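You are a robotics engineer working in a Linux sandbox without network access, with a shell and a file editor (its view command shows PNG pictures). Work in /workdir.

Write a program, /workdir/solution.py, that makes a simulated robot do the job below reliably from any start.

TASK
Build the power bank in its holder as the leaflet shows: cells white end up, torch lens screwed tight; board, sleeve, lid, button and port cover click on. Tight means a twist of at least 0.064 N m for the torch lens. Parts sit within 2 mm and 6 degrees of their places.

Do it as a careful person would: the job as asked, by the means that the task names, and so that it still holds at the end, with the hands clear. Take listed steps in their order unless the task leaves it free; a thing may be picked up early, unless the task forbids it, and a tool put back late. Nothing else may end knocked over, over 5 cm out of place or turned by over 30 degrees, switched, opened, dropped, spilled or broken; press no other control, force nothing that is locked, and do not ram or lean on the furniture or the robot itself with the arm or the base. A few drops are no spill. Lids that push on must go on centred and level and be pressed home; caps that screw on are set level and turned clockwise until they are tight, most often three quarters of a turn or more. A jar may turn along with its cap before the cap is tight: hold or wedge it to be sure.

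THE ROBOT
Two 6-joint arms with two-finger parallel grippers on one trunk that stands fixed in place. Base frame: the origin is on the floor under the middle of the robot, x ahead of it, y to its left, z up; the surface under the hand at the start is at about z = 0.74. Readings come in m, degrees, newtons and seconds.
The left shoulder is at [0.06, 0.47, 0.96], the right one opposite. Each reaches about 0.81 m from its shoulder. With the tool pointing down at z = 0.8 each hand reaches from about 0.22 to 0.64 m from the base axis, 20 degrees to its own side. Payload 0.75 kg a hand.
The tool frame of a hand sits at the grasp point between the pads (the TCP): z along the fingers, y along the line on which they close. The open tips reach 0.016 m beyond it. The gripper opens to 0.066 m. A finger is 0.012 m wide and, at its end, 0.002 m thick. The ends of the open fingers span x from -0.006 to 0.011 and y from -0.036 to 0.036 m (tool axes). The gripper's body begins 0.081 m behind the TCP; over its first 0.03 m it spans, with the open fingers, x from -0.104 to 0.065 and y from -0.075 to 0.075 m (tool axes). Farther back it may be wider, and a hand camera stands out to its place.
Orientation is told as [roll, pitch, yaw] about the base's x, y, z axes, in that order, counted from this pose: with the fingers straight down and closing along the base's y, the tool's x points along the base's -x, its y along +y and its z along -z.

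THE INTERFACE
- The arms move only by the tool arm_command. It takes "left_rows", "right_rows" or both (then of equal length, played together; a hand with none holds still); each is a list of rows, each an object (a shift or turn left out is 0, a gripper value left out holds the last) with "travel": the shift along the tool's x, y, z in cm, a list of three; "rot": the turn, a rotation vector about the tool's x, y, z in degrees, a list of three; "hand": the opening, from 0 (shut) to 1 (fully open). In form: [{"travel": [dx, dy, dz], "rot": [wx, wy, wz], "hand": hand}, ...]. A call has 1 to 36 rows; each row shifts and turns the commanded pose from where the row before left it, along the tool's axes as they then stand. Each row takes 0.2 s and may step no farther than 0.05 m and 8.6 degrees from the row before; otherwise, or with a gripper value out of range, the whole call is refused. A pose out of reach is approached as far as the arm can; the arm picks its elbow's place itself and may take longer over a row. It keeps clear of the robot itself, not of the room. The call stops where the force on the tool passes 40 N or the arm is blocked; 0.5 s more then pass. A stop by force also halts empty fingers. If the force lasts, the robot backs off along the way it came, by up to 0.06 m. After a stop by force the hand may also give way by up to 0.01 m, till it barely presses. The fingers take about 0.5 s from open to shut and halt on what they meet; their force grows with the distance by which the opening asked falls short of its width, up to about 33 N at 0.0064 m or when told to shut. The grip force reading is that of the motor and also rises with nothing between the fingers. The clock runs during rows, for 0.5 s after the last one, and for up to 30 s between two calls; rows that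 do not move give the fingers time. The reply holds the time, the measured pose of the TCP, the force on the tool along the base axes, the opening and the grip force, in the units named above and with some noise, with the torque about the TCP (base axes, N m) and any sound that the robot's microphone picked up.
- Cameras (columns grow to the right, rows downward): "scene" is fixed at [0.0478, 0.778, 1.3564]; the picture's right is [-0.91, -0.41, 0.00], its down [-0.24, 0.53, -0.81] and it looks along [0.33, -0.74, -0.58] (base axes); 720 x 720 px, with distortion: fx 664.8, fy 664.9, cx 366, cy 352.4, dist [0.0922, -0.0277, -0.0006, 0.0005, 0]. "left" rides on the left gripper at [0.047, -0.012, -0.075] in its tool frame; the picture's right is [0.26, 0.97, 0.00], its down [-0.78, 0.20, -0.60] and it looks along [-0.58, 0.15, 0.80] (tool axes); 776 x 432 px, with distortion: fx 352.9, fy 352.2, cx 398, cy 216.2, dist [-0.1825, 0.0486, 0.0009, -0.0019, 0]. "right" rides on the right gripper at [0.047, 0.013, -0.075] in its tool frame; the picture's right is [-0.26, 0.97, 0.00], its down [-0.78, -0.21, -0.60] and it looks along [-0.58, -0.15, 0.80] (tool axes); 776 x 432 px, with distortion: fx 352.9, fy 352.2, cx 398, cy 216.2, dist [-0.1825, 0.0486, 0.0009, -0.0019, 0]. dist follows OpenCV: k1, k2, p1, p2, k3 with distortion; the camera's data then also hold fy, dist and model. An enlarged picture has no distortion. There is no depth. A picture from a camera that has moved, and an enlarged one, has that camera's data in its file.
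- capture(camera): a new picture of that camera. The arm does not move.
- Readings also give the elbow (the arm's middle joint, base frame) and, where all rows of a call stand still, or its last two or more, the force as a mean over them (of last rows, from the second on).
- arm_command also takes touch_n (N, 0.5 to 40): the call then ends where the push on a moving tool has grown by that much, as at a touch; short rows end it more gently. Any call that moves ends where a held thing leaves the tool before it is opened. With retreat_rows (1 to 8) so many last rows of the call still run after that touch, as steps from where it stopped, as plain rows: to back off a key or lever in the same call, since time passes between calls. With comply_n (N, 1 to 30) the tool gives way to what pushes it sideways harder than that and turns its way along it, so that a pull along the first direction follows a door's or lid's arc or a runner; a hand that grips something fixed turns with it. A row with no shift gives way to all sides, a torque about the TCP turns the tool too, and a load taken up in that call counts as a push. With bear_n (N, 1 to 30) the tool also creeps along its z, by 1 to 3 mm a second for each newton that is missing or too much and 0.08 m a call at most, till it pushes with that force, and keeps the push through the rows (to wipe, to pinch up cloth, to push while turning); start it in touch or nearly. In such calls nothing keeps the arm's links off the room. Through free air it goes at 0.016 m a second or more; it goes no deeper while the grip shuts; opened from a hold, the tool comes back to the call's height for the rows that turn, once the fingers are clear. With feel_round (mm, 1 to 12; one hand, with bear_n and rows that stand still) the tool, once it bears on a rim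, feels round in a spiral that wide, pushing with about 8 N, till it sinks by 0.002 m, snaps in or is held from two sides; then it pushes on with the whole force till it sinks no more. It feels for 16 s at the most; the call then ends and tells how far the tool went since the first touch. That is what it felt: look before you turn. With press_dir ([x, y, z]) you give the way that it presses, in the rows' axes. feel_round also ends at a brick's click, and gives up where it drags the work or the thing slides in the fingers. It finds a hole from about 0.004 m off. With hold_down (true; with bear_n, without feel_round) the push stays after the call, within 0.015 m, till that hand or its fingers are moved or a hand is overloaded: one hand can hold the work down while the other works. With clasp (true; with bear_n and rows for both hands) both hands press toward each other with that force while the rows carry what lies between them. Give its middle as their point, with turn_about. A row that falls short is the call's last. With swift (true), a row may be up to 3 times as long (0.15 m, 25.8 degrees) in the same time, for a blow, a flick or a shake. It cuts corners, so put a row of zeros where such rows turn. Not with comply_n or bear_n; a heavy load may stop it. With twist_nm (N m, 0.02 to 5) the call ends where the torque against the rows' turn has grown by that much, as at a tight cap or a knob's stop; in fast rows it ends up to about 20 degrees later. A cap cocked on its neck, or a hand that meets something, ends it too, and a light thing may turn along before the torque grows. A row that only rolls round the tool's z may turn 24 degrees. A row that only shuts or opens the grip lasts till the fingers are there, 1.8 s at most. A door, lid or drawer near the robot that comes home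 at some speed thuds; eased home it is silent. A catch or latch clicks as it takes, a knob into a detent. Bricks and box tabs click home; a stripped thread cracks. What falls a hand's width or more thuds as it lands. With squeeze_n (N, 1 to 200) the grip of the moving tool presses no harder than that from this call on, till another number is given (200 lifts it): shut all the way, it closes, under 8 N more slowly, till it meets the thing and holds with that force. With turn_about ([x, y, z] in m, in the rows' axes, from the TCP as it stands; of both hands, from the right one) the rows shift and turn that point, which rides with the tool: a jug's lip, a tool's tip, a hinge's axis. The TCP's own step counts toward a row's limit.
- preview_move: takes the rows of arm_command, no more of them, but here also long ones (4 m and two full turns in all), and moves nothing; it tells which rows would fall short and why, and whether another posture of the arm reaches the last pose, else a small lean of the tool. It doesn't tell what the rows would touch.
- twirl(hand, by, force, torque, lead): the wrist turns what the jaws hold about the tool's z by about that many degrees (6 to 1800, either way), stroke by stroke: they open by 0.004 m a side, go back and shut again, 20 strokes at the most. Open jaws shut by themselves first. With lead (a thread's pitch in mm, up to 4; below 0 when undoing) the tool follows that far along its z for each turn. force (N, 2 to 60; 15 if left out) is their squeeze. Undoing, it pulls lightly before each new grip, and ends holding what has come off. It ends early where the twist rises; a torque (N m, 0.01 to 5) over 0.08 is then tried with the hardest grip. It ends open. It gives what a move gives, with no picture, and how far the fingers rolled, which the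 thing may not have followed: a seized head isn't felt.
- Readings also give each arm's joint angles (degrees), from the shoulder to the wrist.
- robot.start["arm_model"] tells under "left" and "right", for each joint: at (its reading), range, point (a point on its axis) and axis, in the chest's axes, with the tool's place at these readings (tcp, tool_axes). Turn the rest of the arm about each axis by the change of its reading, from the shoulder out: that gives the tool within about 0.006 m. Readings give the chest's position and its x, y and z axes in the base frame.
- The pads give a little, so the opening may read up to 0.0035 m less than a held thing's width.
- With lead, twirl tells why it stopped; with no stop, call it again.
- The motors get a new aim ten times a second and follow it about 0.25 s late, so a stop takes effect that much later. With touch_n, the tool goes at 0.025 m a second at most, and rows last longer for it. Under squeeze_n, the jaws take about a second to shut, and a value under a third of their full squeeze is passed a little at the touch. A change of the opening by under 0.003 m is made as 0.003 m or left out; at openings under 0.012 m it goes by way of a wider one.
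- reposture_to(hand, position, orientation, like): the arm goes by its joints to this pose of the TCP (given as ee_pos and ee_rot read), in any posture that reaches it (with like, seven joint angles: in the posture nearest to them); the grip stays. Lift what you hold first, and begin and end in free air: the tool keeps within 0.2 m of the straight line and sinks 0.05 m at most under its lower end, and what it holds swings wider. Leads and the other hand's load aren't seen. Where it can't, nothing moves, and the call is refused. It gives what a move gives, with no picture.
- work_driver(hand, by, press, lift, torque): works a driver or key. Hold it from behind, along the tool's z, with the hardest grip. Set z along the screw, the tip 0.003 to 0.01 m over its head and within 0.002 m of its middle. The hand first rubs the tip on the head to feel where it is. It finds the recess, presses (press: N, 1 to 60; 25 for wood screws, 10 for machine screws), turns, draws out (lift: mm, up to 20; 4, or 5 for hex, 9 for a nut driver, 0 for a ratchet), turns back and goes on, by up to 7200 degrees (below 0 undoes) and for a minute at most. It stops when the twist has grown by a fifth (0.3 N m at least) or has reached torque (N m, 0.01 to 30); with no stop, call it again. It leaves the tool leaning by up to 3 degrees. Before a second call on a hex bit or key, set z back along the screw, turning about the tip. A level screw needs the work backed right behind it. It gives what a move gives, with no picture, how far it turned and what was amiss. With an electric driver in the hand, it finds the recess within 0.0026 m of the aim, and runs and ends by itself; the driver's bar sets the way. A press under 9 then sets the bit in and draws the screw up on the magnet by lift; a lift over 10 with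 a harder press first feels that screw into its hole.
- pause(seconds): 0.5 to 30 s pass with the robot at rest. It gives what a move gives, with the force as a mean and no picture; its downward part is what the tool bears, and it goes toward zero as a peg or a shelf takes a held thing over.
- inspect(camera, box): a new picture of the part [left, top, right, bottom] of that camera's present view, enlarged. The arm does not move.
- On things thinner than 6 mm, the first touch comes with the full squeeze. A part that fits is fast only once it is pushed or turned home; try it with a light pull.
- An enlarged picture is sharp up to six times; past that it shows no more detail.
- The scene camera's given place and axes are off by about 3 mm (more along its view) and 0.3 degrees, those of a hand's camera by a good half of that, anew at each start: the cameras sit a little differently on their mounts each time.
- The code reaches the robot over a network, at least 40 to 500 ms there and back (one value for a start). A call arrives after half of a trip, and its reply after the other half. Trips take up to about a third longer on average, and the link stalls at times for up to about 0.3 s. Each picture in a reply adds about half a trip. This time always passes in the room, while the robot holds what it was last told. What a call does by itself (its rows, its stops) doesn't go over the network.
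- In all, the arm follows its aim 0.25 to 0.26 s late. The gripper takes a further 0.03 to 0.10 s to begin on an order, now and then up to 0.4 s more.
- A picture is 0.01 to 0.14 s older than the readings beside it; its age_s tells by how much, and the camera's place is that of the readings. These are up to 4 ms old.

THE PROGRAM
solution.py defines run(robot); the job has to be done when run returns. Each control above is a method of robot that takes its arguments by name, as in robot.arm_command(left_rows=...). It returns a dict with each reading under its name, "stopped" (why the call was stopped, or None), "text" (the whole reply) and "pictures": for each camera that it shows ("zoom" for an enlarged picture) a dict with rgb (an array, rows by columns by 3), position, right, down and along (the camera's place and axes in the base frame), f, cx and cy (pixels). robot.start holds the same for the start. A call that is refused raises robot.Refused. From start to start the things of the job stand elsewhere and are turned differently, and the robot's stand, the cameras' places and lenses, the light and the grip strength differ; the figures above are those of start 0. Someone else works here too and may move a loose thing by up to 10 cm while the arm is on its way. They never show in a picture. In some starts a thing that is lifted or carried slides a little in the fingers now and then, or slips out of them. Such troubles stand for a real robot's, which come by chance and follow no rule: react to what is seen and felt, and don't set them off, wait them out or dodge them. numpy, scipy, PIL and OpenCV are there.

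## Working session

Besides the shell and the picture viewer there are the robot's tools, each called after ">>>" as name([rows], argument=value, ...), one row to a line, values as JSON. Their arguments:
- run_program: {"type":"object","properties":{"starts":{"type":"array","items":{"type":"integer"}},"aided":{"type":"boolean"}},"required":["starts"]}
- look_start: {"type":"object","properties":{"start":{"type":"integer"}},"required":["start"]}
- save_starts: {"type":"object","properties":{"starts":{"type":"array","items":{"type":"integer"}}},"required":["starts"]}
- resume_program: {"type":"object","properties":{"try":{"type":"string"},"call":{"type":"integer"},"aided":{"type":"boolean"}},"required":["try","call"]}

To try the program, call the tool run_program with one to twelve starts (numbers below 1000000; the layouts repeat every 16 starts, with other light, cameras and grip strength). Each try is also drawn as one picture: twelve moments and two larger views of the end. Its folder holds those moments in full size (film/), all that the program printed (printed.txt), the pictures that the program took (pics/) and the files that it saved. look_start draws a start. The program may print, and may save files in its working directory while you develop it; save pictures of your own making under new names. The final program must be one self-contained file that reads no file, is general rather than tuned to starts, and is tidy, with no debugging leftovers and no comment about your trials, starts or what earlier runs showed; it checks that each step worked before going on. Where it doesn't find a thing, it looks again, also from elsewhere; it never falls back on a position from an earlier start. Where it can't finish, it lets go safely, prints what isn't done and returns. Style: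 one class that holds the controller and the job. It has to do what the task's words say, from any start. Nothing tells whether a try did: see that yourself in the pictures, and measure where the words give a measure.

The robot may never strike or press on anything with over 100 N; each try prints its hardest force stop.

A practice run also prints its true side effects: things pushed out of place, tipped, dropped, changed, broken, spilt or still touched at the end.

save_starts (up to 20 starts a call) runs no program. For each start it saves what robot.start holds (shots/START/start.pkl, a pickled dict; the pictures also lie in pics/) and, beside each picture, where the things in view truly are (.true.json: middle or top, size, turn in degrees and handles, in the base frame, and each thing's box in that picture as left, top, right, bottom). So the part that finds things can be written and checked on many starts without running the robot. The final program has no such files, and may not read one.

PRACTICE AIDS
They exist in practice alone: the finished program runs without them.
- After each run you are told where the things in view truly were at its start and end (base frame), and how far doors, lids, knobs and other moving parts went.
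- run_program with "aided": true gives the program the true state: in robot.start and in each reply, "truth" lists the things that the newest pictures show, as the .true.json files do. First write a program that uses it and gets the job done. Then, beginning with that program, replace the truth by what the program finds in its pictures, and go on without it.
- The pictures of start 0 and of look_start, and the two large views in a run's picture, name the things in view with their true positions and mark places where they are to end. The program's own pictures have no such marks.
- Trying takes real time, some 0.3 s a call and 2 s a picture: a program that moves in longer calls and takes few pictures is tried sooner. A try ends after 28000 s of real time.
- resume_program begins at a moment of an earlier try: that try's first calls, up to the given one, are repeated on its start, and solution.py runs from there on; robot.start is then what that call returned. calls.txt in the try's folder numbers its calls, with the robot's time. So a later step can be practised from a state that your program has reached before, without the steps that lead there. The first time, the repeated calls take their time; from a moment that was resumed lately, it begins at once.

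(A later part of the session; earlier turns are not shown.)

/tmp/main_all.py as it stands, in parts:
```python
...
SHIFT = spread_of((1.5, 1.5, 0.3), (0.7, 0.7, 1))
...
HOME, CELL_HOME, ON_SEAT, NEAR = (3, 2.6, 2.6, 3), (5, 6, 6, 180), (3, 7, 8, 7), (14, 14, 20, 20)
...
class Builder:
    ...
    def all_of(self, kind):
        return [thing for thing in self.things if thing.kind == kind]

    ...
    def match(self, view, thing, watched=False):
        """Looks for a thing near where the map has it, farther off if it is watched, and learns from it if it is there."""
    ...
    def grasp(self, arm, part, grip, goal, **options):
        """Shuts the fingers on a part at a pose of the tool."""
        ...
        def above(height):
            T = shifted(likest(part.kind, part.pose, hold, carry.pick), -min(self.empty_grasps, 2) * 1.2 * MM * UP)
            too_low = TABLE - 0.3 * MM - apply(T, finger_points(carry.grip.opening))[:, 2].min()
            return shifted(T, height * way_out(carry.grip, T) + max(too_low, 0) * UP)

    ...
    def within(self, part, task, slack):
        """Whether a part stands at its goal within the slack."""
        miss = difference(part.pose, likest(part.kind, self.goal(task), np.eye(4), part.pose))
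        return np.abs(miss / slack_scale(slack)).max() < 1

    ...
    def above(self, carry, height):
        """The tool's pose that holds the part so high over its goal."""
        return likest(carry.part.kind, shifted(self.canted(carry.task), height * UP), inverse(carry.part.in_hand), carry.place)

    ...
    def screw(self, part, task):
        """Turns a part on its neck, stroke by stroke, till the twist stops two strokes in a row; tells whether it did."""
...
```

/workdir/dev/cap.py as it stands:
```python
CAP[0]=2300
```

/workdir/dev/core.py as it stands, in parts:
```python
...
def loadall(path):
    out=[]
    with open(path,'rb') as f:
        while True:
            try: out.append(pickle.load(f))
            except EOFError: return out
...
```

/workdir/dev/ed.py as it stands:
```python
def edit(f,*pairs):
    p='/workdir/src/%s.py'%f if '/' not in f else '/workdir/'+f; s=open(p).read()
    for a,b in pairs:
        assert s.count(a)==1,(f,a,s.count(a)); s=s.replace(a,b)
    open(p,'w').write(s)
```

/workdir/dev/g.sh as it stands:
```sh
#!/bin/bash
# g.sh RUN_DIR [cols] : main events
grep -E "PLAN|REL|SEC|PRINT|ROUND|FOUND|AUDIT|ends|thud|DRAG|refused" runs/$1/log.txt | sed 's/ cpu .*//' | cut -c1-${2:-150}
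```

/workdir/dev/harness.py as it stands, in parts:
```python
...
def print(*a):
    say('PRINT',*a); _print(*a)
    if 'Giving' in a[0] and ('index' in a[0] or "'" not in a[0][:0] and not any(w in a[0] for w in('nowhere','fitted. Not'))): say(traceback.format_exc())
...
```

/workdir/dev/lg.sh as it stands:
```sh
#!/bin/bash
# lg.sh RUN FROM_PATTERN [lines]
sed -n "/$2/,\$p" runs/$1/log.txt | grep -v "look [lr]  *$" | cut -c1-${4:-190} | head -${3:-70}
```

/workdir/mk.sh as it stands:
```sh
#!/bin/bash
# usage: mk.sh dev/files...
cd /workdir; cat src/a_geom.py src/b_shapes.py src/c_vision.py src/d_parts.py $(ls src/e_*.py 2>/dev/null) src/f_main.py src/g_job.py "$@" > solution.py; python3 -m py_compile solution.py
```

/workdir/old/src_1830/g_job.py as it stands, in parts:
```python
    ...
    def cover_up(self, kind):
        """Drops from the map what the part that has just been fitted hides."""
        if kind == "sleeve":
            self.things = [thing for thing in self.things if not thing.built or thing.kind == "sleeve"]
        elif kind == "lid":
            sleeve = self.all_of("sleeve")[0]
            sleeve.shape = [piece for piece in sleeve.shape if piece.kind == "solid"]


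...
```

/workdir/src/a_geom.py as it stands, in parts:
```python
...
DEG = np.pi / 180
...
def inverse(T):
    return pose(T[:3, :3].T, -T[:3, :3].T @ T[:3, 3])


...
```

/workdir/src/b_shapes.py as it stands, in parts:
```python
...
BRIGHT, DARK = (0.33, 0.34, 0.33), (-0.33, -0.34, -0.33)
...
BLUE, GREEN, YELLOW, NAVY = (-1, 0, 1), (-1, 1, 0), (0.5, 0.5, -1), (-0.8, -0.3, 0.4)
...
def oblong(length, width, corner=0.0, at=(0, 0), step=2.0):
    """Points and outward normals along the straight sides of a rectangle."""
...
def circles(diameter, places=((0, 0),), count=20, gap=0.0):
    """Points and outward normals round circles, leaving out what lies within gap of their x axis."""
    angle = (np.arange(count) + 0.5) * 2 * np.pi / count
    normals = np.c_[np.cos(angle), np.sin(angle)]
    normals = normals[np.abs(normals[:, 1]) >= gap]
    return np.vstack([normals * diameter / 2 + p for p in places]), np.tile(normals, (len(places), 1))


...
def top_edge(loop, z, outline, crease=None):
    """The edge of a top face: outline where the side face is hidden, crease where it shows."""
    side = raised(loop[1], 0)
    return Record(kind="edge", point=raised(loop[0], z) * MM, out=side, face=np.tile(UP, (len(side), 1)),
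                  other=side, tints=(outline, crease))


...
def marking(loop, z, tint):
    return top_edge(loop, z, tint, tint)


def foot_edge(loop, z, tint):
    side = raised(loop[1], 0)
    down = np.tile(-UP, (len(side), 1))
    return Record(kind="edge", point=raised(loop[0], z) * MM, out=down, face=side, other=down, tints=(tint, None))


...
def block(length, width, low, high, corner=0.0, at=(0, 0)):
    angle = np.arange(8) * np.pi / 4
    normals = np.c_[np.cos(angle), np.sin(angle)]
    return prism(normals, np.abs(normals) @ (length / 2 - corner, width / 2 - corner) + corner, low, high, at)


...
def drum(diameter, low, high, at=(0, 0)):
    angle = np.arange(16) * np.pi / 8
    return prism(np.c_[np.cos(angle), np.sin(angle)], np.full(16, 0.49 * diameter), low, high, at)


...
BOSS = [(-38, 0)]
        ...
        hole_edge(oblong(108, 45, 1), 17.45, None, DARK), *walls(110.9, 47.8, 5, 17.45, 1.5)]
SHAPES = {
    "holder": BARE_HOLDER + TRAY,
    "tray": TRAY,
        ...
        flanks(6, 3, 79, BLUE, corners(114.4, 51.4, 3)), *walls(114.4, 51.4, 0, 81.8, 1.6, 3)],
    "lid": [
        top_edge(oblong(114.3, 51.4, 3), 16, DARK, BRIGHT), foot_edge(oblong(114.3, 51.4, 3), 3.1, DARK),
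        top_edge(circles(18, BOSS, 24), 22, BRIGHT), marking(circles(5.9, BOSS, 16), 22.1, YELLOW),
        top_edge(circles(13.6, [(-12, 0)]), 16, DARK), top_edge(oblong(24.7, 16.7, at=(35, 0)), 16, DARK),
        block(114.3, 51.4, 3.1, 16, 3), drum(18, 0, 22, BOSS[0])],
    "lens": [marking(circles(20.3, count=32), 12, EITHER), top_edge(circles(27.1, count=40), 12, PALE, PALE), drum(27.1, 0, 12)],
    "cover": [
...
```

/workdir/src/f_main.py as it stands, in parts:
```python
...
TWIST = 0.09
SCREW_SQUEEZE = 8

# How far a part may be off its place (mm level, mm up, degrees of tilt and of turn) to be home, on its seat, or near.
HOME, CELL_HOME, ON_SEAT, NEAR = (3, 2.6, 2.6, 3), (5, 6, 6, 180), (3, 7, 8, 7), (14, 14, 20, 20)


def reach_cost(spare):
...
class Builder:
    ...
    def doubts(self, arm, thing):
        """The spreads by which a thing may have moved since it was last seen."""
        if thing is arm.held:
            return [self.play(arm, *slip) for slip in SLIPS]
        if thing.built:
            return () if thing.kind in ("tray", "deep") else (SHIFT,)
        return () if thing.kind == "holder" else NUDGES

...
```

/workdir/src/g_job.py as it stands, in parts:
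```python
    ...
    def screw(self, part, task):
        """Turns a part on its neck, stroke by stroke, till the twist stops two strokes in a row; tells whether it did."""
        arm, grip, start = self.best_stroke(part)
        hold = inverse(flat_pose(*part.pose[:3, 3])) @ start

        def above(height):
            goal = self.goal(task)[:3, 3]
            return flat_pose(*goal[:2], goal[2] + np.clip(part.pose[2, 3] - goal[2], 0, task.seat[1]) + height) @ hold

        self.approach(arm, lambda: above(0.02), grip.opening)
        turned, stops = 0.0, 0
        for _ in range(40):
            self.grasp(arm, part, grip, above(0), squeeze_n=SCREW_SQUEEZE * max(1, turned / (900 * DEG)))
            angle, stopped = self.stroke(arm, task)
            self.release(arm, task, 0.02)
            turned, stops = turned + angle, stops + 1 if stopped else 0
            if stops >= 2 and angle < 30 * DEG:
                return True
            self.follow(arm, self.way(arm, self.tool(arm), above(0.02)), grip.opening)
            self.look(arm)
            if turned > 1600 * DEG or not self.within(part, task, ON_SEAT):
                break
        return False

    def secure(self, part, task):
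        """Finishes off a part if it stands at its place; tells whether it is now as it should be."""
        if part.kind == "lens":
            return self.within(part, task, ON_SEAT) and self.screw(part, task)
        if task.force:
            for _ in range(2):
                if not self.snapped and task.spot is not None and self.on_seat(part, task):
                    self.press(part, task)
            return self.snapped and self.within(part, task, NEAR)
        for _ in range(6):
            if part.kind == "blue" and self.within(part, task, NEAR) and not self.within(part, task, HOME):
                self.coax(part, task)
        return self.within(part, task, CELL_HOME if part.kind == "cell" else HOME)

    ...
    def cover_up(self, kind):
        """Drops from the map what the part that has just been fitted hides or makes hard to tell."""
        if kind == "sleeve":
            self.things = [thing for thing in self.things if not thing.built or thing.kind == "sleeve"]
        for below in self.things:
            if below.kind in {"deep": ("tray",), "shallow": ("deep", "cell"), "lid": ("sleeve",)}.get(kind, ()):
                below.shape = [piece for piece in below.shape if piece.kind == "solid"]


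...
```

```bash
cd /workdir; cat dev/replay.py | head -70; sed -n 1,60p src/b_shapes.py
```

```text
# replay.py RUN_DIR [last_n] : the present filter on a run's pictures, following its log
import sys,re; sys.path.insert(0,'/workdir/dev')
from offline import *
d=sys.argv[1]; last=int(sys.argv[2]) if len(sys.argv)>2 else 1e9
n0,state,reply=pickle.load(open(d+'/ck_blue.pkl','rb'))
t=Tape(d); b=Builder.__new__(Builder); b.__dict__.update(state); b.robot=t; b.reply=reply
for a in b.arms: a.shaken=False
steps=list(STEPS); part=task=arm=None; pend=None; seen=set()
def task_of(step): return changed(RECIPES[step[0]],kind=step[0],base=b.all_of(step[1])[0],offset=pose(None,np.array(step[2])*MM))
def setreply(n): b.reply=[x[3] for x in t.tape if x[0]<=n and x[1]!='capture'][-1]
lost=False
for l in open(d+'/log.txt'):
    m=re.match(r'(\d+) \d+s (\w+)(.*)',l)
    if l.startswith('    f') and arm and arm.held: b.jostle(arm,task)
    if l.startswith('PRINT'):
        print(l.strip())
        if 'left the' in l and arm.held: b.detach(arm); lost=True
    if not m or int(m.group(1))<n0: continue
    n,what,rest=int(m.group(1)),m.group(2),m.group(3)
    if n>last: break
    if what in('PLAN','EARLY') and 'NONE' not in rest:
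        rest=rest.replace(' PLAN',''); kind=rest.split()[0]; p=np.array(re.search(r'\[(.*?)\]',rest).group(1).split()[:3],float)/1000
        new=min(b.all_of(kind),key=lambda x:np.linalg.norm(x.pose[:3,3]-p))
        if pend is not None and (new is not pend or kind=='cell' and 0): pend.built=True; b.cover_up(steps.pop(0)[0])
        pend=None; part=new; arm=b.arms[0 if ' left' in rest else 1]
        if 'direct' in rest:
            while steps[0][0]!=kind: steps.pop(0)
            task=task_of(steps[0])
        else:
            o=np.array(re.findall(r'\[(.*?)\]',rest)[1].split(),float); task=changed(RECIPES['table'],base=None,offset=flat_pose(*o[:3]/1000,o[-1]*DEG))
        b.watched=[part,task_of(steps[0]).base]
    elif what=='attach':
        setreply(n); T=b.tool(arm)
        if part.kind=='lens' and pend: continue
        g=min(grips_of(part.kind),key=lambda g:np.linalg.norm(difference(likest(part.kind,part.pose,g.pose,T),T)*U6))
        b.attach(arm,part,g); h0=inverse(part.in_hand); pend=None; print(n,'attach',part.kind)
    elif what=='ROUND':
        b.remove(part); pend=None
    elif what=='FOUND' or what=='SURVEY':
        k=min(k for k in t.V if k>n) if any(k>n for k in t.V) else None
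        if k:
          for kind,T,g,h in t.V[k][5]:
            if kind!='tray' and b.missing(kind)>0 and all(np.linalg.norm((T-x.pose)[:3,3])>0.008 for x in b.all_of(kind)) and kind==part.kind: b.add_thing(kind,T,spread_of(1,1))
    elif what=='look' and n in t.V:
        a=t.seek(b,n)
        if a.held and not any(x[3] for x in t.V[n][5]):
            b.detach(a); part.pose=b.goal(task); b.forget(part.slot,LET_GO)
            if task.base: b.tie(part,task.base,LET_GO); pend=part
        b.look(a)
        s=' '.join('%s%s%s:%d/%.2f/%.0f'%(x.kind,'' if x.seen.good else '?','!'*int(x.seen.doubt.any()),x.seen.count,x.seen.share,x.seen.surprise) for x in b.things if x.seen and (any(x is w for w in b.watched) or x.seen.doubt.any()))
        if a.held: print(n,'H',s,fmt(difference(inverse(a.held.in_hand),h0)*U6),'was',rest[rest.find('hand[')+4:].strip())
        else: print(n,'L',s)
    elif what in('REL','SEC'): print(n,what,part.kind,fp(inverse(b.goal(task))@part.pose),'was',rest.strip()[:60])

# ---------------------------------------------------------------- shapes
# A shape is a list of pieces, in mm, with its origin under its middle and x along its length.
# An edge carries a tint: weights of log R, G, B that give more on its inner side than on its outer,
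# or just something else if the tint is EITHER.

BRIGHT, DARK = (0.33, 0.34, 0.33), (-0.33, -0.34, -0.33)
RED, UNRED = (1, -1, 0), (-1, 1, 0)
PALE, UNPALE = (0, 0, 1), (0, 0, -1)
METAL, BLACK = (1, 0, 0), (-1, 0, 0)
BLUE, GREEN, YELLOW, NAVY = (-1, 0, 1), (-1, 1, 0), (0.5, 0.5, -1), (-0.8, -0.3, 0.4)
EITHER = (0.25, 0.5, 0.25)


def oblong(length, width, corner=0.0, at=(0, 0), step=2.0):
    """Points and outward normals along the straight sides of a rectangle."""
    points, normals = [], []
    for normal, offset, span in (((1, 0), length, width), ((-1, 0), length, width),
                                 ((0, 1), width, length), ((0, -1), width, length)):
        half = span / 2 - corner - 0.8
        along = np.linspace(-half, half, max(2, int(round(span / step - 0.1))))
        points.append(np.array(normal) * offset / 2 + np.outer(along, normal[::-1]) + at)
        normals.append(np.tile(normal, (len(along), 1)))
    return np.vstack(points), np.vstack(normals).astype(float)


def circles(diameter, places=((0, 0),), count=20, gap=0.0):
    """Points and outward normals round circles, leaving out what lies within gap of their x axis."""
    angle = (np.arange(count) + 0.5) * 2 * np.pi / count
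    normals = np.c_[np.cos(angle), np.sin(angle)]
    normals = normals[np.abs(normals[:, 1]) >= gap]
    return np.vstack([normals * diameter / 2 + p for p in places]), np.tile(normals, (len(places), 1))


def raised(xy, z):
    return np.c_[xy, np.full(len(xy), float(z))]


def top_edge(loop, z, outline, crease=None):
    """The edge of a top face: outline where the side face is hidden, crease where it shows."""
    side = raised(loop[1], 0)
    return Record(kind="edge", point=raised(loop[0], z) * MM, out=side, face=np.tile(UP, (len(side), 1)),
                  other=side, tints=(outline, crease))


def hole_edge(loop, z, near, far):
    """The edge of an opening in a top face: near where its wall is hidden, far where the wall shows."""
    edge = top_edge(loop, z, near, far)
    edge.other = -edge.out
    return edge


def marking(loop, z, tint):
    return top_edge(loop, z, tint, tint)


def foot_edge(loop, z, tint):
    side = raised(loop[1], 0)
    down = np.tile(-UP, (len(side), 1))
    return Record(kind="edge", point=raised(loop[0], z) * MM, out=down, face=side, other=down, tints=(tint, None))
```

```bash
cd /workdir; grep -il "crack\b\|strip" runs/*/printed.txt runs/*/calls.txt | head; cat > dev/l2.py <<'EOF'
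import sys,glob,re; sys.path.insert(0,'/workdir/dev')
from core import *
for d in sorted(glob.glob('/workdir/runs/03[25]_start*')):
    V={v[0]:v for v in loadall(d+'/views.pkl')}; out=''; tot=0
    for l in open(d+'/log.txt'):
        m=re.match(r'(\d+) \d+s stroke (\d+) (\w+)',l)
        if m:
            tot+=int(m.group(2)); n=min([k for k in V if k>int(m.group(1))],default=None)
            if n is None: continue
            k={a:(b,c) for a,b,c,e in V[n][5]}
            if 'lens' not in k: continue
            D=inverse(k['lid'][0])@k['lens'][0]
            out+=' %d%s:%.1f%s'%(tot,'T'*(m.group(3)=='True'),D[2,3]*1000-16,'' if k['lens'][1] else '?')
    print(d[-8:],out[:260])
EOF
python3 dev/l2.py
```

```text
start100  120:2.7 240:2.4 360:0.0? 480:1.4 600:0.8 720:0.6 840:0.0? 960:0.7 984T:0.0? 1104:0.5 1106T:0.0? 1137T:0.0? 1257:0.0? 1288T:0.0? 1320T:0.3 1440:0.4 1472T:0.6 1494T:0.5
start101  120:2.8 240:2.3 360:1.7 480:1.1 600:0.8 716T:0.3 835:0.3 844T:0.4 853T:-0.3
start102  120:2.6 240:2.2 360:1.7 480:1.2 600:0.7 714T:0.4 791T:0.5 793T:-0.3
start103 
start104  120:2.3 240:1.9 360:1.2 479:0.9 599:0.4 718:0.0 721T:0.0 734T:0.0?
start105  120:2.8 240:2.2 360:1.8 480:1.4 600:0.9 719:0.6 723T:0.5 731T:-0.1
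start106  120:2.4 240:1.9 360:1.8 480:1.4 600:0.7 719:0.3 722T:0.3 734T:-0.1
start107  120:2.5 240:2.2 360:1.9 480:1.2 600:0.6 719:0.3 720T:0.5 722T:-0.2
_start96  120:2.6 240:2.1 360:1.9 480:1.5 600:0.9 719:0.6 724T:0.7 733T:-0.4
_start97  120:2.3 240:1.8 360:1.5 480:1.1 600:0.4 719:0.1 733T:-0.0 852:-0.1 972:-0.1 985T:-0.0 996T:-0.6
_start98  120:2.4 240:2.1 360:1.6 479:1.2 599:0.6 702T:0.1 715T:0.1
_start99  120:3.2 239:2.8 359:2.3 479:1.9 598:1.2 717:1.0 728T:1.1 737T:0.3
start112  120:3.2 240:2.7 360:2.3 480:1.9 600:1.6 720:1.2 748T:1.1 754T:-0.3
start113  120:2.4
start114  120:2.5 240:2.0 360:1.6 480:1.1 600:0.6 719:0.3 726T:0.2 735T:0.0?
start115  119:2.8 239:2.2 358:1.9 478:1.2 597:0.9 716:0.3 724T:0.7 734T:-0.0
start116  120:2.6 240:2.2 360:1.6 480:0.0? 600:0.8 720:0.0? 744T:0.0? 863:0.3 983:0.0? 1102:0.3 1133T:0.2 1252:0.3 1371:0.2 1491:0.3 1544T:0.1 1664:0.0?
start117  120:2.8 240:2.5 359:1.8 479:1.4 598:1.0 717:0.3 722T:0.3 732T:0.0
start118  120:3.1 240:2.5 360:1.9 480:1.6 600:1.2 720:0.6 830T:0.3 854T:-0.0
start119  45:2.8 90:2.5 135:2.2 180:1.6 225:1.4 270:1.1 315:1.0 360:0.8 405:0.4 450:0.4 495:0.4 540:0.1 585:-0.2 630:-0.2 675:-0.4 720:-0.8 765:-0.7 810:-0.6 855:-0.7 900:-0.7 921T:-0.6 966:-0.5 1011:-0.7 1056:-0.7 1101:-0.7 1146:-0.6 1191:-0.6 1236:-0.8 1260T:-0.2 130
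start120  121:2.1 241:1.7 361:1.2 481:0.8 601:0.6 721:0.0 841:-0.1 961:-0.1 1081:-0.1 1201:0.2 1321:0.1 1332T:-0.2 1452:-0.1 1572:-0.1 1575T:-0.0 1620T:-0.0 1630T:0.1 1643T:0.0?
start121  120:2.8 240:2.2 360:1.9 480:1.6 600:1.2 713T:0.7 740T:-0.3
start122  120:2.1 240:1.5 360:1.3 480:0.8 600:0.5 720:0.0 732T:-0.0 852:-0.2 972:-0.2 1092:-0.0 1142T:-0.3 1261:-0.1 1278T:0.0 1295T:-0.2
start123  120:2.4 240:2.0 360:2.0 480:1.3 600:0.8 720:0.3 745T:0.2 864:0.1 887T:0.1 914T:-0.3
```

```bash
cd /workdir; cp -r src old/src_0025; cat > /tmp/e.py <<'EOF'
import sys; sys.path.insert(0,'/workdir/dev'); from ed import edit
edit('f_main',
('''SCREW_SQUEEZE = 8
''','''SCREW_SQUEEZE = 8
MOST_TURN = 1500 * DEG
'''),
('''HOME, CELL_HOME, ON_SEAT, NEAR = (3, 2.6, 2.6, 3), (5, 6, 6, 180), (3, 7, 8, 7), (14, 14, 20, 20)
''','''HOME, CELL_HOME, ON_SEAT, NEAR = (3, 2.6, 2.6, 3), (5, 6, 6, 180), (3, 7, 8, 7), (14, 14, 20, 20)
ON_NECK, SCREWED_DOWN = (4.5, 7, 8, 180), (4.5, 1.8, 8, 180)
'''),
('''("tray", "deep") else (SHIFT,)''','''("tray", "deep", "sleeve", "lid") else (SHIFT,)'''))
edit('g_job',
('''        """Turns a part on its neck, stroke by stroke, till the twist stops two strokes in a row; tells whether it did."""''',
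'''        """Turns a part on its neck till the twist stops two strokes in a row, or it is down and the fingers only slip round it."""'''),
('''        for _ in range(40):
            self.grasp(arm, part, grip, above(0), squeeze''','''        for _ in range(60):
            self.grasp(arm, part, grip, above(0), squeeze'''),
('''            if turned > 1600 * DEG or not self.within(part, task, ON_SEAT):
                break
        return False
''','''            if turned > MOST_TURN or not self.within(part, task, ON_NECK):
                break
        return self.within(part, task, SCREWED_DOWN)
'''),
('''return self.within(part, task, ON_SEAT) and self.screw(part, task)''','''return self.within(part, task, ON_NECK) and self.screw(part, task)'''),
('''        for below in self.things:
            if below.kind in''','''        if kind == "lid":
            self.all_of("lid")[0].shape = FITTED_LID
        for below in self.things:
            if below.kind in'''))
edit('b_shapes',
('''SHAPES = {
    "holder"''','''FITTED_LID = [top_edge(oblong(114.3, 51.4, 3), 16, DARK, BRIGHT), top_edge(circles(18, BOSS, 24), 22, BRIGHT),
              marking(circles(5.9, BOSS, 16), 22.1, YELLOW), top_edge(circles(13.6, [(-12, 0)]), 16, DARK),
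              top_edge(oblong(24.7, 16.7, at=(35, 0)), 16, DARK), block(114.3, 51.4, 3.1, 16, 3), drum(18, 0, 22, BOSS[0])]
SHAPES = {
    "holder"'''),
('''    "lid": [
        top_edge(oblong(114.3, 51.4, 3), 16, DARK, BRIGHT), foot_edge(oblong(114.3, 51.4, 3), 3.1, DARK),
        top_edge(circles(18, BOSS, 24), 22, BRIGHT), marking(circles(5.9, BOSS, 16), 22.1, YELLOW),
        top_edge(circles(13.6, [(-12, 0)]), 16, DARK), top_edge(oblong(24.7, 16.7, at=(35, 0)), 16, DARK),
        block(114.3, 51.4, 3.1, 16, 3), drum(18, 0, 22, BOSS[0])],
''','''    "lid": FITTED_LID + [foot_edge(oblong(114.3, 51.4, 3), 3.1, DARK)],
'''))
EOF
python3 /tmp/e.py; ./mk.sh dev/harness.py dev/cap.py; for s in 112 113 114 115 117 118 119 120 121 122 123; do echo == $s; dev/g.sh 035_start$s 150 | grep -v "PLAN cell\|REL cell\|stroke" | cut -c1-130 | grep -v "^.*SURVEY" | awk 'NR<=60' | grep -i "PRINT\|ROUND\|FOUND\|DRAG\|SEC.*False\|AUDIT absent [1-9]"; done
```

```text
== 112
PRINT Trying again: the board isn't where it should be.
441 774s ROUND board [474.2 98.2 823.8 0.0 0.0 -90.1]
452 804s FOUND [471.8 97.7 822.2] axis [-0.44  0.    0.9 ]
PRINT Trying again: the cover isn't where it should be.
723 1343s ROUND cover [298.8 41.3 740.3 0.2 -0.5 149.7]
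739 1380s FOUND [298.8 41.0 740.3 0.5 0.7 149.7]
PRINT The power bank is built.
== 113
PRINT Trying again: the lens isn't where it should be.
711 1312s ROUND lens [351.1 352.2 739.4 -0.4 0.3 -2.4]
726 1346s FOUND [447.7 324.2 739.2 -0.2 0.3 -0.2]
793 1476s SEC lens False [3.7 -0.3 2.4 0.0 -0.3 0.0]
PRINT Trying again: the lens doesn't go on.
916 1664s ROUND lens [348.4 399.9 740.0 -0.0 0.2 -0.0]
931 1698s FOUND [348.4 400.1 739.0 0.0 0.2 -0.0]
PRINT Trying again: the lens isn't where it should be.
961 1748s ROUND lens [527.8 142.8 845.3 0.0 0.0 -89.5]
973 1778s NOT FOUND 
1019 1844s ROUND lens [443.0 -424.3 754.8] axis [-0.97 -0.01 -0.25]
1035 1891s NOT FOUND 
1083 1966s ROUND lens [441.7 -431.5 755.7] axis [-0.98  0.18 -0.12]
== 114
PRINT Trying again: the fingers missed the button.
775 1468s ROUND button [318.3 197.9 740.2 0.2 -0.1 -0.2]
790 1505s FOUND [264.1 195.5 740.5 0.3 -0.4 -1.4]
PRINT The power bank is built.
== 115
PRINT Trying again: the board isn't where it should be.
453 735s ROUND board [471.7 56.8 823.9 0.0 0.0 -88.7]
464 760s FOUND [476.8 56.4 822.9] axis [0.47 0.01 0.88]
PRINT The power bank is built.
== 117
PRINT Trying again: the button isn't where it should be.
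741 1574s ROUND button [404.3 230.9 740.2 0.4 -0.1 0.5]
756 1617s FOUND [353.6 286.3 740.4 0.1 0.3 0.2]
PRINT The power bank is built.
== 118
PRINT Trying again: the cover isn't where it should be.
663 1112s ROUND cover [402.3 228.4 740.2 -3.5 0.3 73.9]
678 1149s FOUND [326.2 275.3 739.6 -0.0 1.0 92.4]
PRINT The power bank is built.
== 119
PRINT The power bank is built.
== 120
PRINT Trying again: the shallow isn't where it should be.
373 681s ROUND shallow [326.3 -375.2 739.4 -0.3 -0.4 60.8]
388 714s FOUND [341.7 -432.9 739.5 -0.1 -0.3 61.3]
741 1450s SEC lens False [0.7 -0.1 -0.0 0.3 -1.5 -0.0]
PRINT The power bank is built.
== 121
PRINT The power bank is built.
== 122
PRINT Trying again: the shallow isn't where it should be.
354 516s ROUND shallow [456.0 -240.6 739.8 -0.2 0.1 159.7]
369 549s FOUND [433.0 -310.5 739.6 0.0 0.0 162.4]
PRINT The power bank is built.
== 123
513 853s SEC board False [-2.5 -1.0 1.8 0.2 -4.8 0.7]
569 935s SEC board False [-1.7 -1.0 1.7 0.2 -4.9 1.1]
628 1019s SEC board False [-2.1 -1.1 1.3 0.1 -5.2 0.7]
686 1102s SEC board False [-4.4 -1.0 1.3 -0.3 -5.2 -0.6]
PRINT The power bank is built.
```

```bash
cd /workdir; dev/lg.sh 035_start116 "PLAN board" 50 170; echo; dev/lg.sh 035_start114 "PLAN button" 30 170
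```

```text
437 863s PLAN board [709.2 -318.9 739.5 -0.6 -1.1 72.4] right relay [345.7 -340.0 740.0 0.0 0.0 -90.0] cost 25.0 lean 16 at [-38.0 0.0 8.6] cpu 1.9
441 878s look r board:129/0.91/1 
443 881s look r board:118/0.90/1 
445 884s look r board:112/0.89/0 
446 886s steer 1 [-0.4 -0.5 -0.8 0.0 0.2 -0.0]
447 888s attach board width 12.5 32.9
449 890s look r board?:99/0.37/2 hand[0.0 0.0 0.0 0.0 0.0 0.0]
451 892s look r board?:97/0.37/2 hand[0.0 0.0 0.0 0.0 0.0 0.0]
PRINT Trying again: the board isn't where it should be.
456 912s look r board?:97/0.34/3 hand[0.0 0.0 0.0 0.0 0.0 0.0]
458 915s look r board?:98/0.36/2 hand[0.0 0.0 0.0 0.0 0.0 0.0]
460 918s look r board?:100/0.32/2 hand[0.0 0.0 0.0 0.0 0.0 0.0]
   ! 461 ['stopped in row 6 (right hand): the held thing left the tool; the commanded pose is now the measured one']
PRINT While putting it aside: the board left the fingers.
463 924s ROUND board [346.5 -299.7 738.6 0.3 -0.1 -135.1]
466 934s look r red?:0/0.00/0 
469 943s look r red?:0/0.00/0 
475 958s look r red?:0/0.00/0 
478 966s FOUND [331.8 -278.6 740.1 -0.3 0.2 -159.0] cpu 2
478 966s PLAN board [331.8 -278.6 740.1 -0.3 0.2 -159.0] right relay [345.6 -20.0 740.0 0.0 0.0 -90.0] cost 10.5 lean 0 at [0.0 0.0 4.0] cpu 1.9
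481 978s look r red?:0/0.00/0 board:169/0.98/0 
483 980s look r board:175/0.90/1 
485 983s look r board:175/0.90/3 
488 990s steer 3 [-1.6 -1.2 -1.1 -0.3 0.2 -0.2] [0.0 -0.7 -0.2 -0.1 0.2 0.0]
489 991s attach board width 36.8 32.6
491 993s look r board:159/0.83/5 hand[0.8 -0.5 -0.5 1.9 -0.1 -0.0]
494 1002s look r red:10/1.00/1 board:160/0.86/1 hand[0.8 -0.5 -0.5 1.9 -0.1 -0.0]
496 1005s look r board:160/0.83/1 hand[0.8 -0.5 -0.5 1.9 -0.1 -0.0]
498 1007s look r board:159/0.86/1 hand[0.8 -0.5 -0.5 1.9 -0.1 -0.0]
    f 499 [-0.2 0.7 0.0 0.1 0.1 -0.0] F [0.0 0.7 7.9]
    f 500 [0.2 -0.4 -1.4 -0.0 -0.1 0.1] F [-1.4 -1.1 5.4]
502 1014s look r red?:0/0.00/0 board:181/0.92/1 
502 1014s REL board [-0.4 -0.6 -0.2 0.1 0.0 0.1] 
502 1014s PLAN board [345.0 -19.6 739.8 0.0 -0.1 -89.9] left direct cost 3.1 lean 32 at [-15.0 0.0 4.0] cpu 0.6
509 1039s look l red:242/1.00/3 board:129/0.83/2 
509 1039s PLAN board [344.9 -19.8 740.1 -0.0 -0.3 -89.9] left direct cost 3.2 lean 32 at [-15.0 0.0 4.0] cpu 0.6
512 1046s look l board:199/0.94/1 
514 1049s look l board:181/0.94/2 
516 1052s look l board:148/0.97/1 
517 1054s steer 1 [0.7 -0.4 0.4 -0.2 0.1 0.4]
518 1056s attach board width 36.8 32.7
520 1058s look l board:124/0.94/8 hand[-1.6 -0.2 -0.5 1.7 0.1 -0.7]
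523 1065s look l red?:0/0.00/0 board:124/0.94/0 hand[-1.6 -0.2 -0.5 1.6 0.1 -0.7]
525 1067s look l red?:0/0.00/0 board:124/0.95/0 hand[-1.6 -0.2 -0.5 1.6 0.1 -0.7]
    f 526 [-0.5 -0.7 1.6 -0.1 0.1 -0.1] F [-2.2 2.0 4.3]
    f 527 [0.0 0.6 1.5 0.0 0.0 -0.0] F [-4.4 3.2 6.2]
   push 32
    p 528 [-0.3 0.4 -0.3] F [-1.6 -0.3 9.1]
    p 529 [-0.3 0.6 -1.5] F [0.6 -1.0 15.7]
   ! 530 ['heard: snap']

759 1439s PLAN button [318.3 198.0 740.2 0.1 -0.1 -0.1] left direct cost 1.0 lean 0 at [0.0 -0.0 6.7] cpu 0.4
762 1445s look l lid:164/1.00/2 
762 1445s PLAN button [318.3 198.0 740.2 0.1 -0.1 -0.1] left direct cost 1.0 lean 0 at [0.0 -0.0 6.7] cpu 0.4
765 1451s look l lid?:32/0.25/0 button:44/0.95/1 
767 1454s look l lid?:0/0.00/0 button:44/1.00/0 
769 1456s look l button?:45/0.00/0 
772 1463s steer 3 [-2.1 1.9 -1.2 0.3 0.4 0.0] [-0.5 0.5 -0.6 0.2 0.2 0.0]
PRINT Trying again: the fingers missed the button.
775 1468s ROUND button [318.3 197.9 740.2 0.2 -0.1 -0.2]
778 1476s look l lid:174/0.87/0 
781 1482s look l lid:85/0.72/4 
784 1488s look l lid:120/0.74/3 
787 1497s look l lid:68/0.62/0 
790 1505s look l lid:103/0.59/1 
790 1505s FOUND [264.1 195.5 740.5 0.3 -0.4 -1.4] cpu 4
790 1505s PLAN button [264.1 195.5 740.5 0.3 -0.4 -1.4] left direct cost 1.9 lean 16 at [0.0 -0.0 7.1] cpu 0.3
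793 1518s look l lid?:0/0.00/0 button:42/1.00/0 
795 1521s look l button:44/0.98/1 
797 1523s look l button:44/0.93/1 
799 1528s steer 2 [-2.1 1.3 -0.8 0.2 0.4 -0.0] [-1.3 1.1 0.4 0.1 0.2 -0.1]
800 1530s attach button width 11.5 33.0
802 1531s look l button:24/0.96/5 hand[1.4 0.1 0.1 0.0 0.1 0.0]
806 1542s look l lid:86/0.99/2 button:27/1.00/2 hand[1.3 0.1 -1.2 0.4 -0.9 -0.0]
808 1544s look l lid:58/1.00/4 button:26/0.88/0 hand[1.3 0.1 -1.2 0.4 -0.9 -0.0]
    f 809 [0.1 0.5 2.7 -0.0 -0.0 -29.9] F [-2.0 0.9 6.8]
   push 9
    p 810 [-0.1 -0.1 -0.1] F [-1.4 1.3 11.0]
    p 811 [-0.0 -0.1 -0.1] F [1.3 -2.3 5.9]
813 1551s look l lid:82/1.00/1 button:27/0.93/1 hand[1.3 0.1 -1.2 0.4 -0.9 -0.0]
    f 814 [0.4 0.3 2.6 -0.0 -0.1 -29.8] F [-1.8 1.4 6.3]
```

```bash
cd /workdir; dev/lg.sh 035_start112 "attach board" 36 150; echo; dev/lg.sh 035_start115 "attach board" 36 150
```

```text
410 719s attach board width 36.7 33.1
412 721s look r red:35/0.63/1 board:162/0.78/6 hand[-1.1 0.1 1.0 0.8 0.1 0.2]
415 727s look r red:98/0.88/3 board:162/0.90/1 hand[-1.1 0.1 1.0 0.8 0.1 0.2]
417 729s look r red:64/0.84/1 board:162/0.89/1 hand[-1.1 0.1 1.0 0.8 0.0 0.2]
    f 418 [-0.1 -0.5 2.6 -0.0 0.0 0.2] F [-2.6 -2.9 4.0]
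   push 9
    p 419 [-0.5 -1.2 -2.9] F [2.7 3.2 10.4]
    p 420 [-0.5 -1.2 -2.6] F [2.6 4.0 4.3]
   push 32
    p 421 [-0.2 -0.5 -0.4] F [0.8 1.0 10.8]
    p 422 [-0.4 -1.2 -1.6] F [2.0 3.1 16.0]
    p 423 [-0.5 -1.7 -2.2] F [-0.1 -0.1 22.4]
    p 424 [-1.0 -2.4 -2.9] F [1.2 1.5 25.8]
    p 425 [-1.0 -2.9 -2.0] F [-0.6 0.4 6.1]
    f 426 [5.0 -2.6 -4.0 1.1 -1.4 1.1] F [1.7 1.1 0.2]
428 744s look r red:25/0.56/15 shallow:58/0.88/17 board:183/0.56/12 
428 744s REL board [2.3 -3.8 -3.1 0.3 -0.8 -0.0] 
428 744s PLAN board [470.1 96.0 818.8 -0.8 -0.3 -90.2] left direct cost 1.2 lean 0 at [0.0 0.0 4.0] cpu 0.5
435 765s look l red?:15/0.13/0 board:163/0.58/15 
435 765s PLAN board [468.4 97.9 816.9 -0.3 0.9 -90.2] left direct cost 11.1 lean 0 at [0.0 0.0 4.0] cpu 1.5
438 770s look l red?:26/0.12/0 board?:129/0.39/11 
440 772s look l red?:27/0.07/0 board?:127/0.41/1 
PRINT Trying again: the board isn't where it should be.
441 774s ROUND board [474.2 98.2 823.8 0.0 0.0 -90.1]
444 783s look l red?:176/0.12/1 
446 789s look l red?:171/0.22/4 
448 795s look l red?:219/0.23/5 shallow?:227/0.13/1 
450 800s look l red?:164/0.23/1 shallow?:150/0.31/5 
452 804s look l red?:217/0.24/3 
452 804s FOUND [471.8 97.7 822.2] axis [-0.44  0.    0.9 ] cpu 1
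452 804s PLAN board [471.8 97.7 822.2] axis [-0.44  0.    0.9 ] left direct cost 6.7 lean -16 at [0.0 0.0 3.9] cpu 0.5
455 813s look l red?:0/0.00/0 board:136/0.88/2 
457 815s look l red?:0/0.00/0 shallow?:35/0.06/0 board:175/0.90/1 
458 817s steer 1 [-1.0 0.1 -0.5 0.1 0.1 0.1]
459 819s attach board width 36.7 32.9
461 820s look l red:12/1.00/2 board:163/0.78/1 hand[-0.3 -0.4 0.3 0.3 -0.2 0.4]

412 661s attach board width 37.0 29.6
414 663s look r board:97/0.88/10 hand[-0.7 0.2 -0.6 -2.5 -0.1 -2.3]
418 673s look r red?:0/0.00/0 board:97/0.92/1 hand[-0.7 0.3 -0.5 -2.5 -0.1 -2.3]
420 675s look r red?:0/0.00/0 shallow:42/0.88/15 board:97/0.91/2 hand[-0.7 0.3 -0.5 -2.5 -0.1 -2.2]
    f 421 [-0.3 -1.0 0.8 -0.1 -0.3 0.1] F [-4.8 -4.4 3.7]
    f 422 [-0.3 -0.2 -0.2 0.0 -0.1 0.2] F [1.7 0.9 3.9]
   push 32
    p 423 [-0.3 -0.5 -0.5] F [1.1 0.4 11.0]
    p 424 [-0.1 -0.6 -1.1] F [1.6 3.2 14.5]
    p 425 [-0.7 -1.4 -2.7] F [-1.4 -1.2 20.3]
    p 426 [-0.5 -1.6 -2.0] F [-1.3 -0.9 3.9]
    f 427 [1.4 -0.5 -2.3 -0.0 -0.8 0.0] F [-0.2 0.5 -0.6]
429 688s look r red?:0/0.00/0 board:144/0.68/7 
429 688s REL board [-0.0 1.8 -4.4 -0.8 0.1 -0.3] 
435 710s look l red?:47/0.13/1 board?:138/0.36/5 
441 721s steer 5 [-0.1 -1.0 -1.4 -0.1 0.1 -0.0] [-0.6 0.1 -1.2 -0.0 0.0 -0.1]
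   push 32
    p 443 [-0.4 0.4 -0.1] F [-1.6 1.2 12.0]
    p 444 [-0.1 0.4 -0.5] F [-1.6 2.7 17.5]
    p 445 [-0.1 0.4 -0.9] F [2.5 -2.7 23.7]
    p 446 [-0.0 0.3 -1.3] F [2.5 -2.6 31.8]
    p 447 [-0.8 1.0 -1.5] F [0.4 1.4 30.5]
    p 448 [0.4 1.2 0.2] F [1.7 -1.0 8.7]
451 733s look l red?:18/0.17/1 board?:161/0.37/11 
453 735s look l red?:17/0.35/1 board?:166/0.42/12 
PRINT Trying again: the board isn't where it should be.
453 735s ROUND board [471.7 56.8 823.9 0.0 0.0 -88.7]
456 743s look l red:226/0.46/1 
458 748s look l red:228/0.50/1 shallow?:160/0.16/4 
460 753s look l red:286/0.58/1 shallow?:150/0.30/0 
462 757s look l red:273/0.63/2 shallow?:150/0.35/27 
464 760s look l red:242/0.47/0 shallow?:150/0.32/0 
464 760s FOUND [476.8 56.4 822.9] axis [0.47 0.01 0.88] cpu 5
464 760s PLAN board [476.8 56.4 822.9] axis [0.47 0.01 0.88] left direct cost 15.0 lean 32 at [-0.0 0.0 4.0] cpu 1.0
467 774s look l red:65/0.94/3 board:180/0.95/7 
467 774s PLAN board [476.9 56.2 822.2] axis [0.47 0.01 0.88] left direct cost 15.0 lean 32 at [-0.0 0.0 4.0] cpu 1.0
```

```bash
cd /workdir; grep -n "REL shallow\|REL red\|REL board\|SEC board\|PLAN board\|REL deep" runs/035_start123/log.txt | cut -c1-170; awk '/PLAN board.*direct/{c++} c>=2' runs/035_start123/log.txt | head -84 | cut -c1-140
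```

```text
36:114 202s REL deep [-0.7 -0.6 -0.1 0.2 -0.3 -0.0] 
200:368 584s REL shallow [0.1 0.8 -0.4 -0.5 0.1 0.1] 
216:398 651s REL shallow [-0.0 -0.5 -0.7 -0.2 -0.2 -0.1] 
230:424 701s REL red [0.3 0.9 -0.5 0.3 0.0 -0.0] 
246:452 757s REL red [-0.3 -0.0 1.3 -1.2 -0.5 0.1] 
247:452 757s PLAN board [444.3 -150.5 739.9 0.1 -0.4 -59.8] left direct cost 6.6 lean -40 at [-30.0 0.0 4.0] cpu 0.3
249:455 764s PLAN board [444.3 -150.5 739.9 0.1 -0.4 -59.8] left direct cost 6.6 lean -40 at [-30.0 0.0 4.0] cpu 0.3
270:483 809s REL board [-0.1 1.1 1.3 -0.1 -4.5 0.6] 
291:513 853s SEC board False [-2.5 -1.0 1.8 0.2 -4.8 0.7]
292:513 853s PLAN board [582.1 154.2 824.5 -4.8 -0.2 -89.3] left direct cost 1.9 lean 24 at [0.0 0.0 4.0] cpu 0.3
312:537 888s REL board [-0.7 0.3 1.2 0.1 -5.0 0.2] 
333:569 935s SEC board False [-1.7 -1.0 1.7 0.2 -4.9 1.1]
334:569 935s PLAN board [581.2 153.9 824.3 -4.9 -0.2 -89.2] left direct cost 1.9 lean 24 at [0.0 0.0 4.0] cpu 0.3
359:598 975s REL board [-0.3 0.4 1.2 -0.1 -5.2 -0.3] 
380:628 1019s SEC board False [-2.1 -1.1 1.3 0.1 -5.2 0.7]
381:628 1019s PLAN board [581.4 154.9 824.1 -5.2 -0.0 -89.6] left direct cost 1.9 lean 24 at [0.0 0.0 4.0] cpu 0.3
405:655 1056s REL board [-0.6 -0.5 1.1 -0.1 -5.3 0.2] 
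426:686 1102s SEC board False [-4.4 -1.0 1.3 -0.3 -5.2 -0.6]
427:686 1102s PLAN board [581.1 155.5 824.3 -5.2 0.4 -91.5] left direct cost 2.0 lean 24 at [0.0 0.0 4.0] cpu 0.4
444:708 1133s REL board [0.1 0.3 -1.3 -0.1 0.0 -0.1] snapped
445:708 1133s SEC board True [0.1 0.3 -1.3 -0.1 0.0 -0.1]
455 764s PLAN board [444.3 -150.5 739.9 0.1 -0.4 -59.8] left direct cost 6.6 lean -40 at [-30.0 0.0 4.0] cpu 0.3
458 772s look l board:113/0.92/2 
460 774s look l board:198/0.89/2 
462 776s look l board:195/0.85/0 
463 778s steer 1 [1.6 -1.5 0.0 -0.2 -0.1 -0.1]
464 780s attach board width 36.9 28.1
466 781s look l board:166/0.83/2 hand[-0.7 0.0 0.0 -0.6 0.1 0.4]
469 790s look l red:102/0.90/3 board:166/0.75/1 hand[-0.7 -0.0 0.0 -0.6 0.1 0.4]
471 792s look l red:57/0.89/6 lid?:46/0.46/0 board:166/0.77/1 hand[-0.7 -0.0 0.0 -0.6 0.1 0.4]
    f 472 [-0.6 -0.6 2.7 -0.1 -0.1 -0.1] F [-0.5 0.2 4.0]
    f 473 [-1.3 -0.8 1.1 -0.1 0.1 -0.1] F [-1.3 1.0 2.9]
    f 474 [-1.3 -0.0 -0.9 -0.4 0.2 0.2] F [-4.2 1.2 3.2]
   push 32
    p 475 [0.2 0.1 -0.8] F [1.4 -0.3 10.6]
    p 476 [-0.2 0.5 -1.2] F [-0.9 -0.4 16.6]
    p 477 [0.1 0.7 -1.5] F [-0.9 0.3 20.4]
    p 478 [0.2 1.1 -2.1] F [1.2 -0.4 27.2]
    p 479 [0.1 1.5 -3.1] F [1.5 0.4 32.5]
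    p 480 [0.5 0.7 -2.4] F [-2.6 1.0 3.8]
    f 481 [-1.7 0.5 -2.9 -0.1 0.8 -0.0] F [0.5 0.0 -0.3]
483 809s look l red?:31/0.29/5 board:192/0.67/9 
483 809s REL board [-0.1 1.1 1.3 -0.1 -4.5 0.6] 
486 817s look l red:33/0.91/2 board:163/0.94/9 
488 820s steer 1 [-0.5 0.5 -1.4 0.3 0.2 -0.1]
   push 32
    p 490 [-0.5 0.2 -0.2] F [-0.1 0.1 8.1]
    p 491 [-1.1 0.3 -0.7] F [2.5 -1.5 15.9]
    p 492 [-0.8 0.2 -1.0] F [1.6 -1.2 22.5]
    p 493 [-0.7 0.4 -1.2] F [2.7 -0.5 26.9]
    p 494 [-0.6 0.5 -1.2] F [2.7 -2.3 33.8]
    p 495 [-0.2 -0.1 0.0] F [2.6 -1.4 6.7]
498 833s look l red:31/0.90/0 board:174/0.95/0 
501 836s look l red:35/0.91/0 board:165/0.96/0 
503 840s steer 1 [0.1 0.0 0.5 0.0 0.0 0.1]
   push 32
    p 505 [-0.4 0.2 -0.5] F [-1.4 1.5 10.1]
    p 506 [-1.0 0.4 -0.4] F [-1.8 0.7 14.4]
    p 507 [-1.1 0.6 -0.6] F [0.6 -0.4 20.0]
    p 508 [-0.7 0.6 -0.9] F [1.9 -0.7 28.1]
    p 509 [-0.6 0.7 -1.2] F [3.0 -2.0 32.7]
    p 510 [-0.5 0.2 0.0] F [-2.1 0.7 5.0]
513 853s look l red:24/0.92/1 board:161/0.93/1 
513 853s SEC board False [-2.5 -1.0 1.8 0.2 -4.8 0.7]
513 853s PLAN board [582.1 154.2 824.5 -4.8 -0.2 -89.3] left direct cost 1.9 lean 24 at [0.0 0.0 4.0] cpu 0.3
516 859s look l red?:37/0.03/0 board:207/0.90/2 
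518 861s look l red?:30/0.03/0 board:192/0.86/1 
520 865s steer 2 [0.3 0.9 1.6 -0.1 0.0 0.2] [0.4 0.5 -0.1 -0.1 0.1 0.2]
521 867s attach board width 36.9 28.1
522 867s look l red?:16/0.06/0 board:166/0.90/1 hand[-0.2 0.0 0.2 0.7 0.1 -0.2]
524 868s look l red?:0/0.00/0 board:166/0.81/1 hand[-0.2 0.0 0.2 0.7 0.1 -0.2]
    f 525 [-1.3 0.1 2.7 -0.1 0.1 0.1] F [-2.2 1.5 4.2]
    f 526 [-1.7 0.1 2.7 -0.1 0.1 0.2] F [-3.0 0.4 4.8]
    f 527 [-1.4 0.8 2.5 -0.2 0.1 0.4] F [-5.3 2.7 6.2]
    f 528 [-0.5 0.6 2.7 0.0 0.0 0.2] F [-0.9 0.7 4.5]
   push 32
    p 529 [-0.1 0.0 -0.5] F [4.0 -2.4 11.1]
    p 530 [-0.9 0.4 -1.1] F [-1.8 -0.2 14.4]
    p 531 [-0.7 0.3 -1.5] F [1.7 -0.5 21.8]
    p 532 [-0.7 0.4 -1.6] F [2.4 -1.1 25.4]
    p 533 [-1.3 0.8 -3.7] F [1.1 -1.0 29.9]
    p 534 [-1.5 1.1 -2.8] F [-0.1 -0.6 0.5]
    f 535 [-1.6 -1.4 0.4 -0.6 0.6 0.0] F [-4.3 2.3 0.7]
537 888s look l red?:0/0.00/0 board:201/0.97/10 
537 888s REL board [-0.7 0.3 1.2 0.1 -5.0 0.2] 
540 895s look l red:36/0.92/1 board:166/0.97/1 
544 902s steer 3 [1.5 -1.6 2.6 -0.3 -0.1 0.1] [0.0 -0.7 -0.0 -0.1 0.1 0.1]
   push 32
    p 546 [-0.1 0.1 -0.3] F [-0.7 0.6 7.8]
    p 547 [-0.2 0.1 -0.5] F [-0.5 -0.2 13.0]
    p 548 [0.2 -0.0 -0.8] F [0.5 0.2 19.8]
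    p 549 [0.0 0.1 -1.0] F [2.4 -1.4 25.9]
    p 550 [-0.0 0.0 -1.2] F [-0.5 0.4 32.3]
    p 551 [-1.4 0.5 0.3] F [-1.1 0.3 0.9]
554 915s look l red:20/0.90/0 board:157/0.91/1 
557 919s look l red:35/0.94/0 board:162/0.96/4 
559 922s steer 1 [-0.8 -0.4 0.3 0.1 0.1 0.0]
   push 32
    p 561 [-0.8 0.3 -0.2] F [-0.9 2.1 8.8]
    p 562 [-0.7 0.4 -0.5] F [-1.7 1.4 14.7]
    p 563 [-0.7 0.5 -0.7] F [1.7 0.0 19.8]
    p 564 [-0.1 0.5 -1.2] F [3.1 -2.6 29.1]
    p 565 [-1.1 1.2 -1.2] F [-0.9 0.5 30.0]
    p 566 [-0.8 0.7 -0.2] F [-0.2 1.5 5.6]
569 935s look l red:28/0.93/2 board:168/0.93/1 
```

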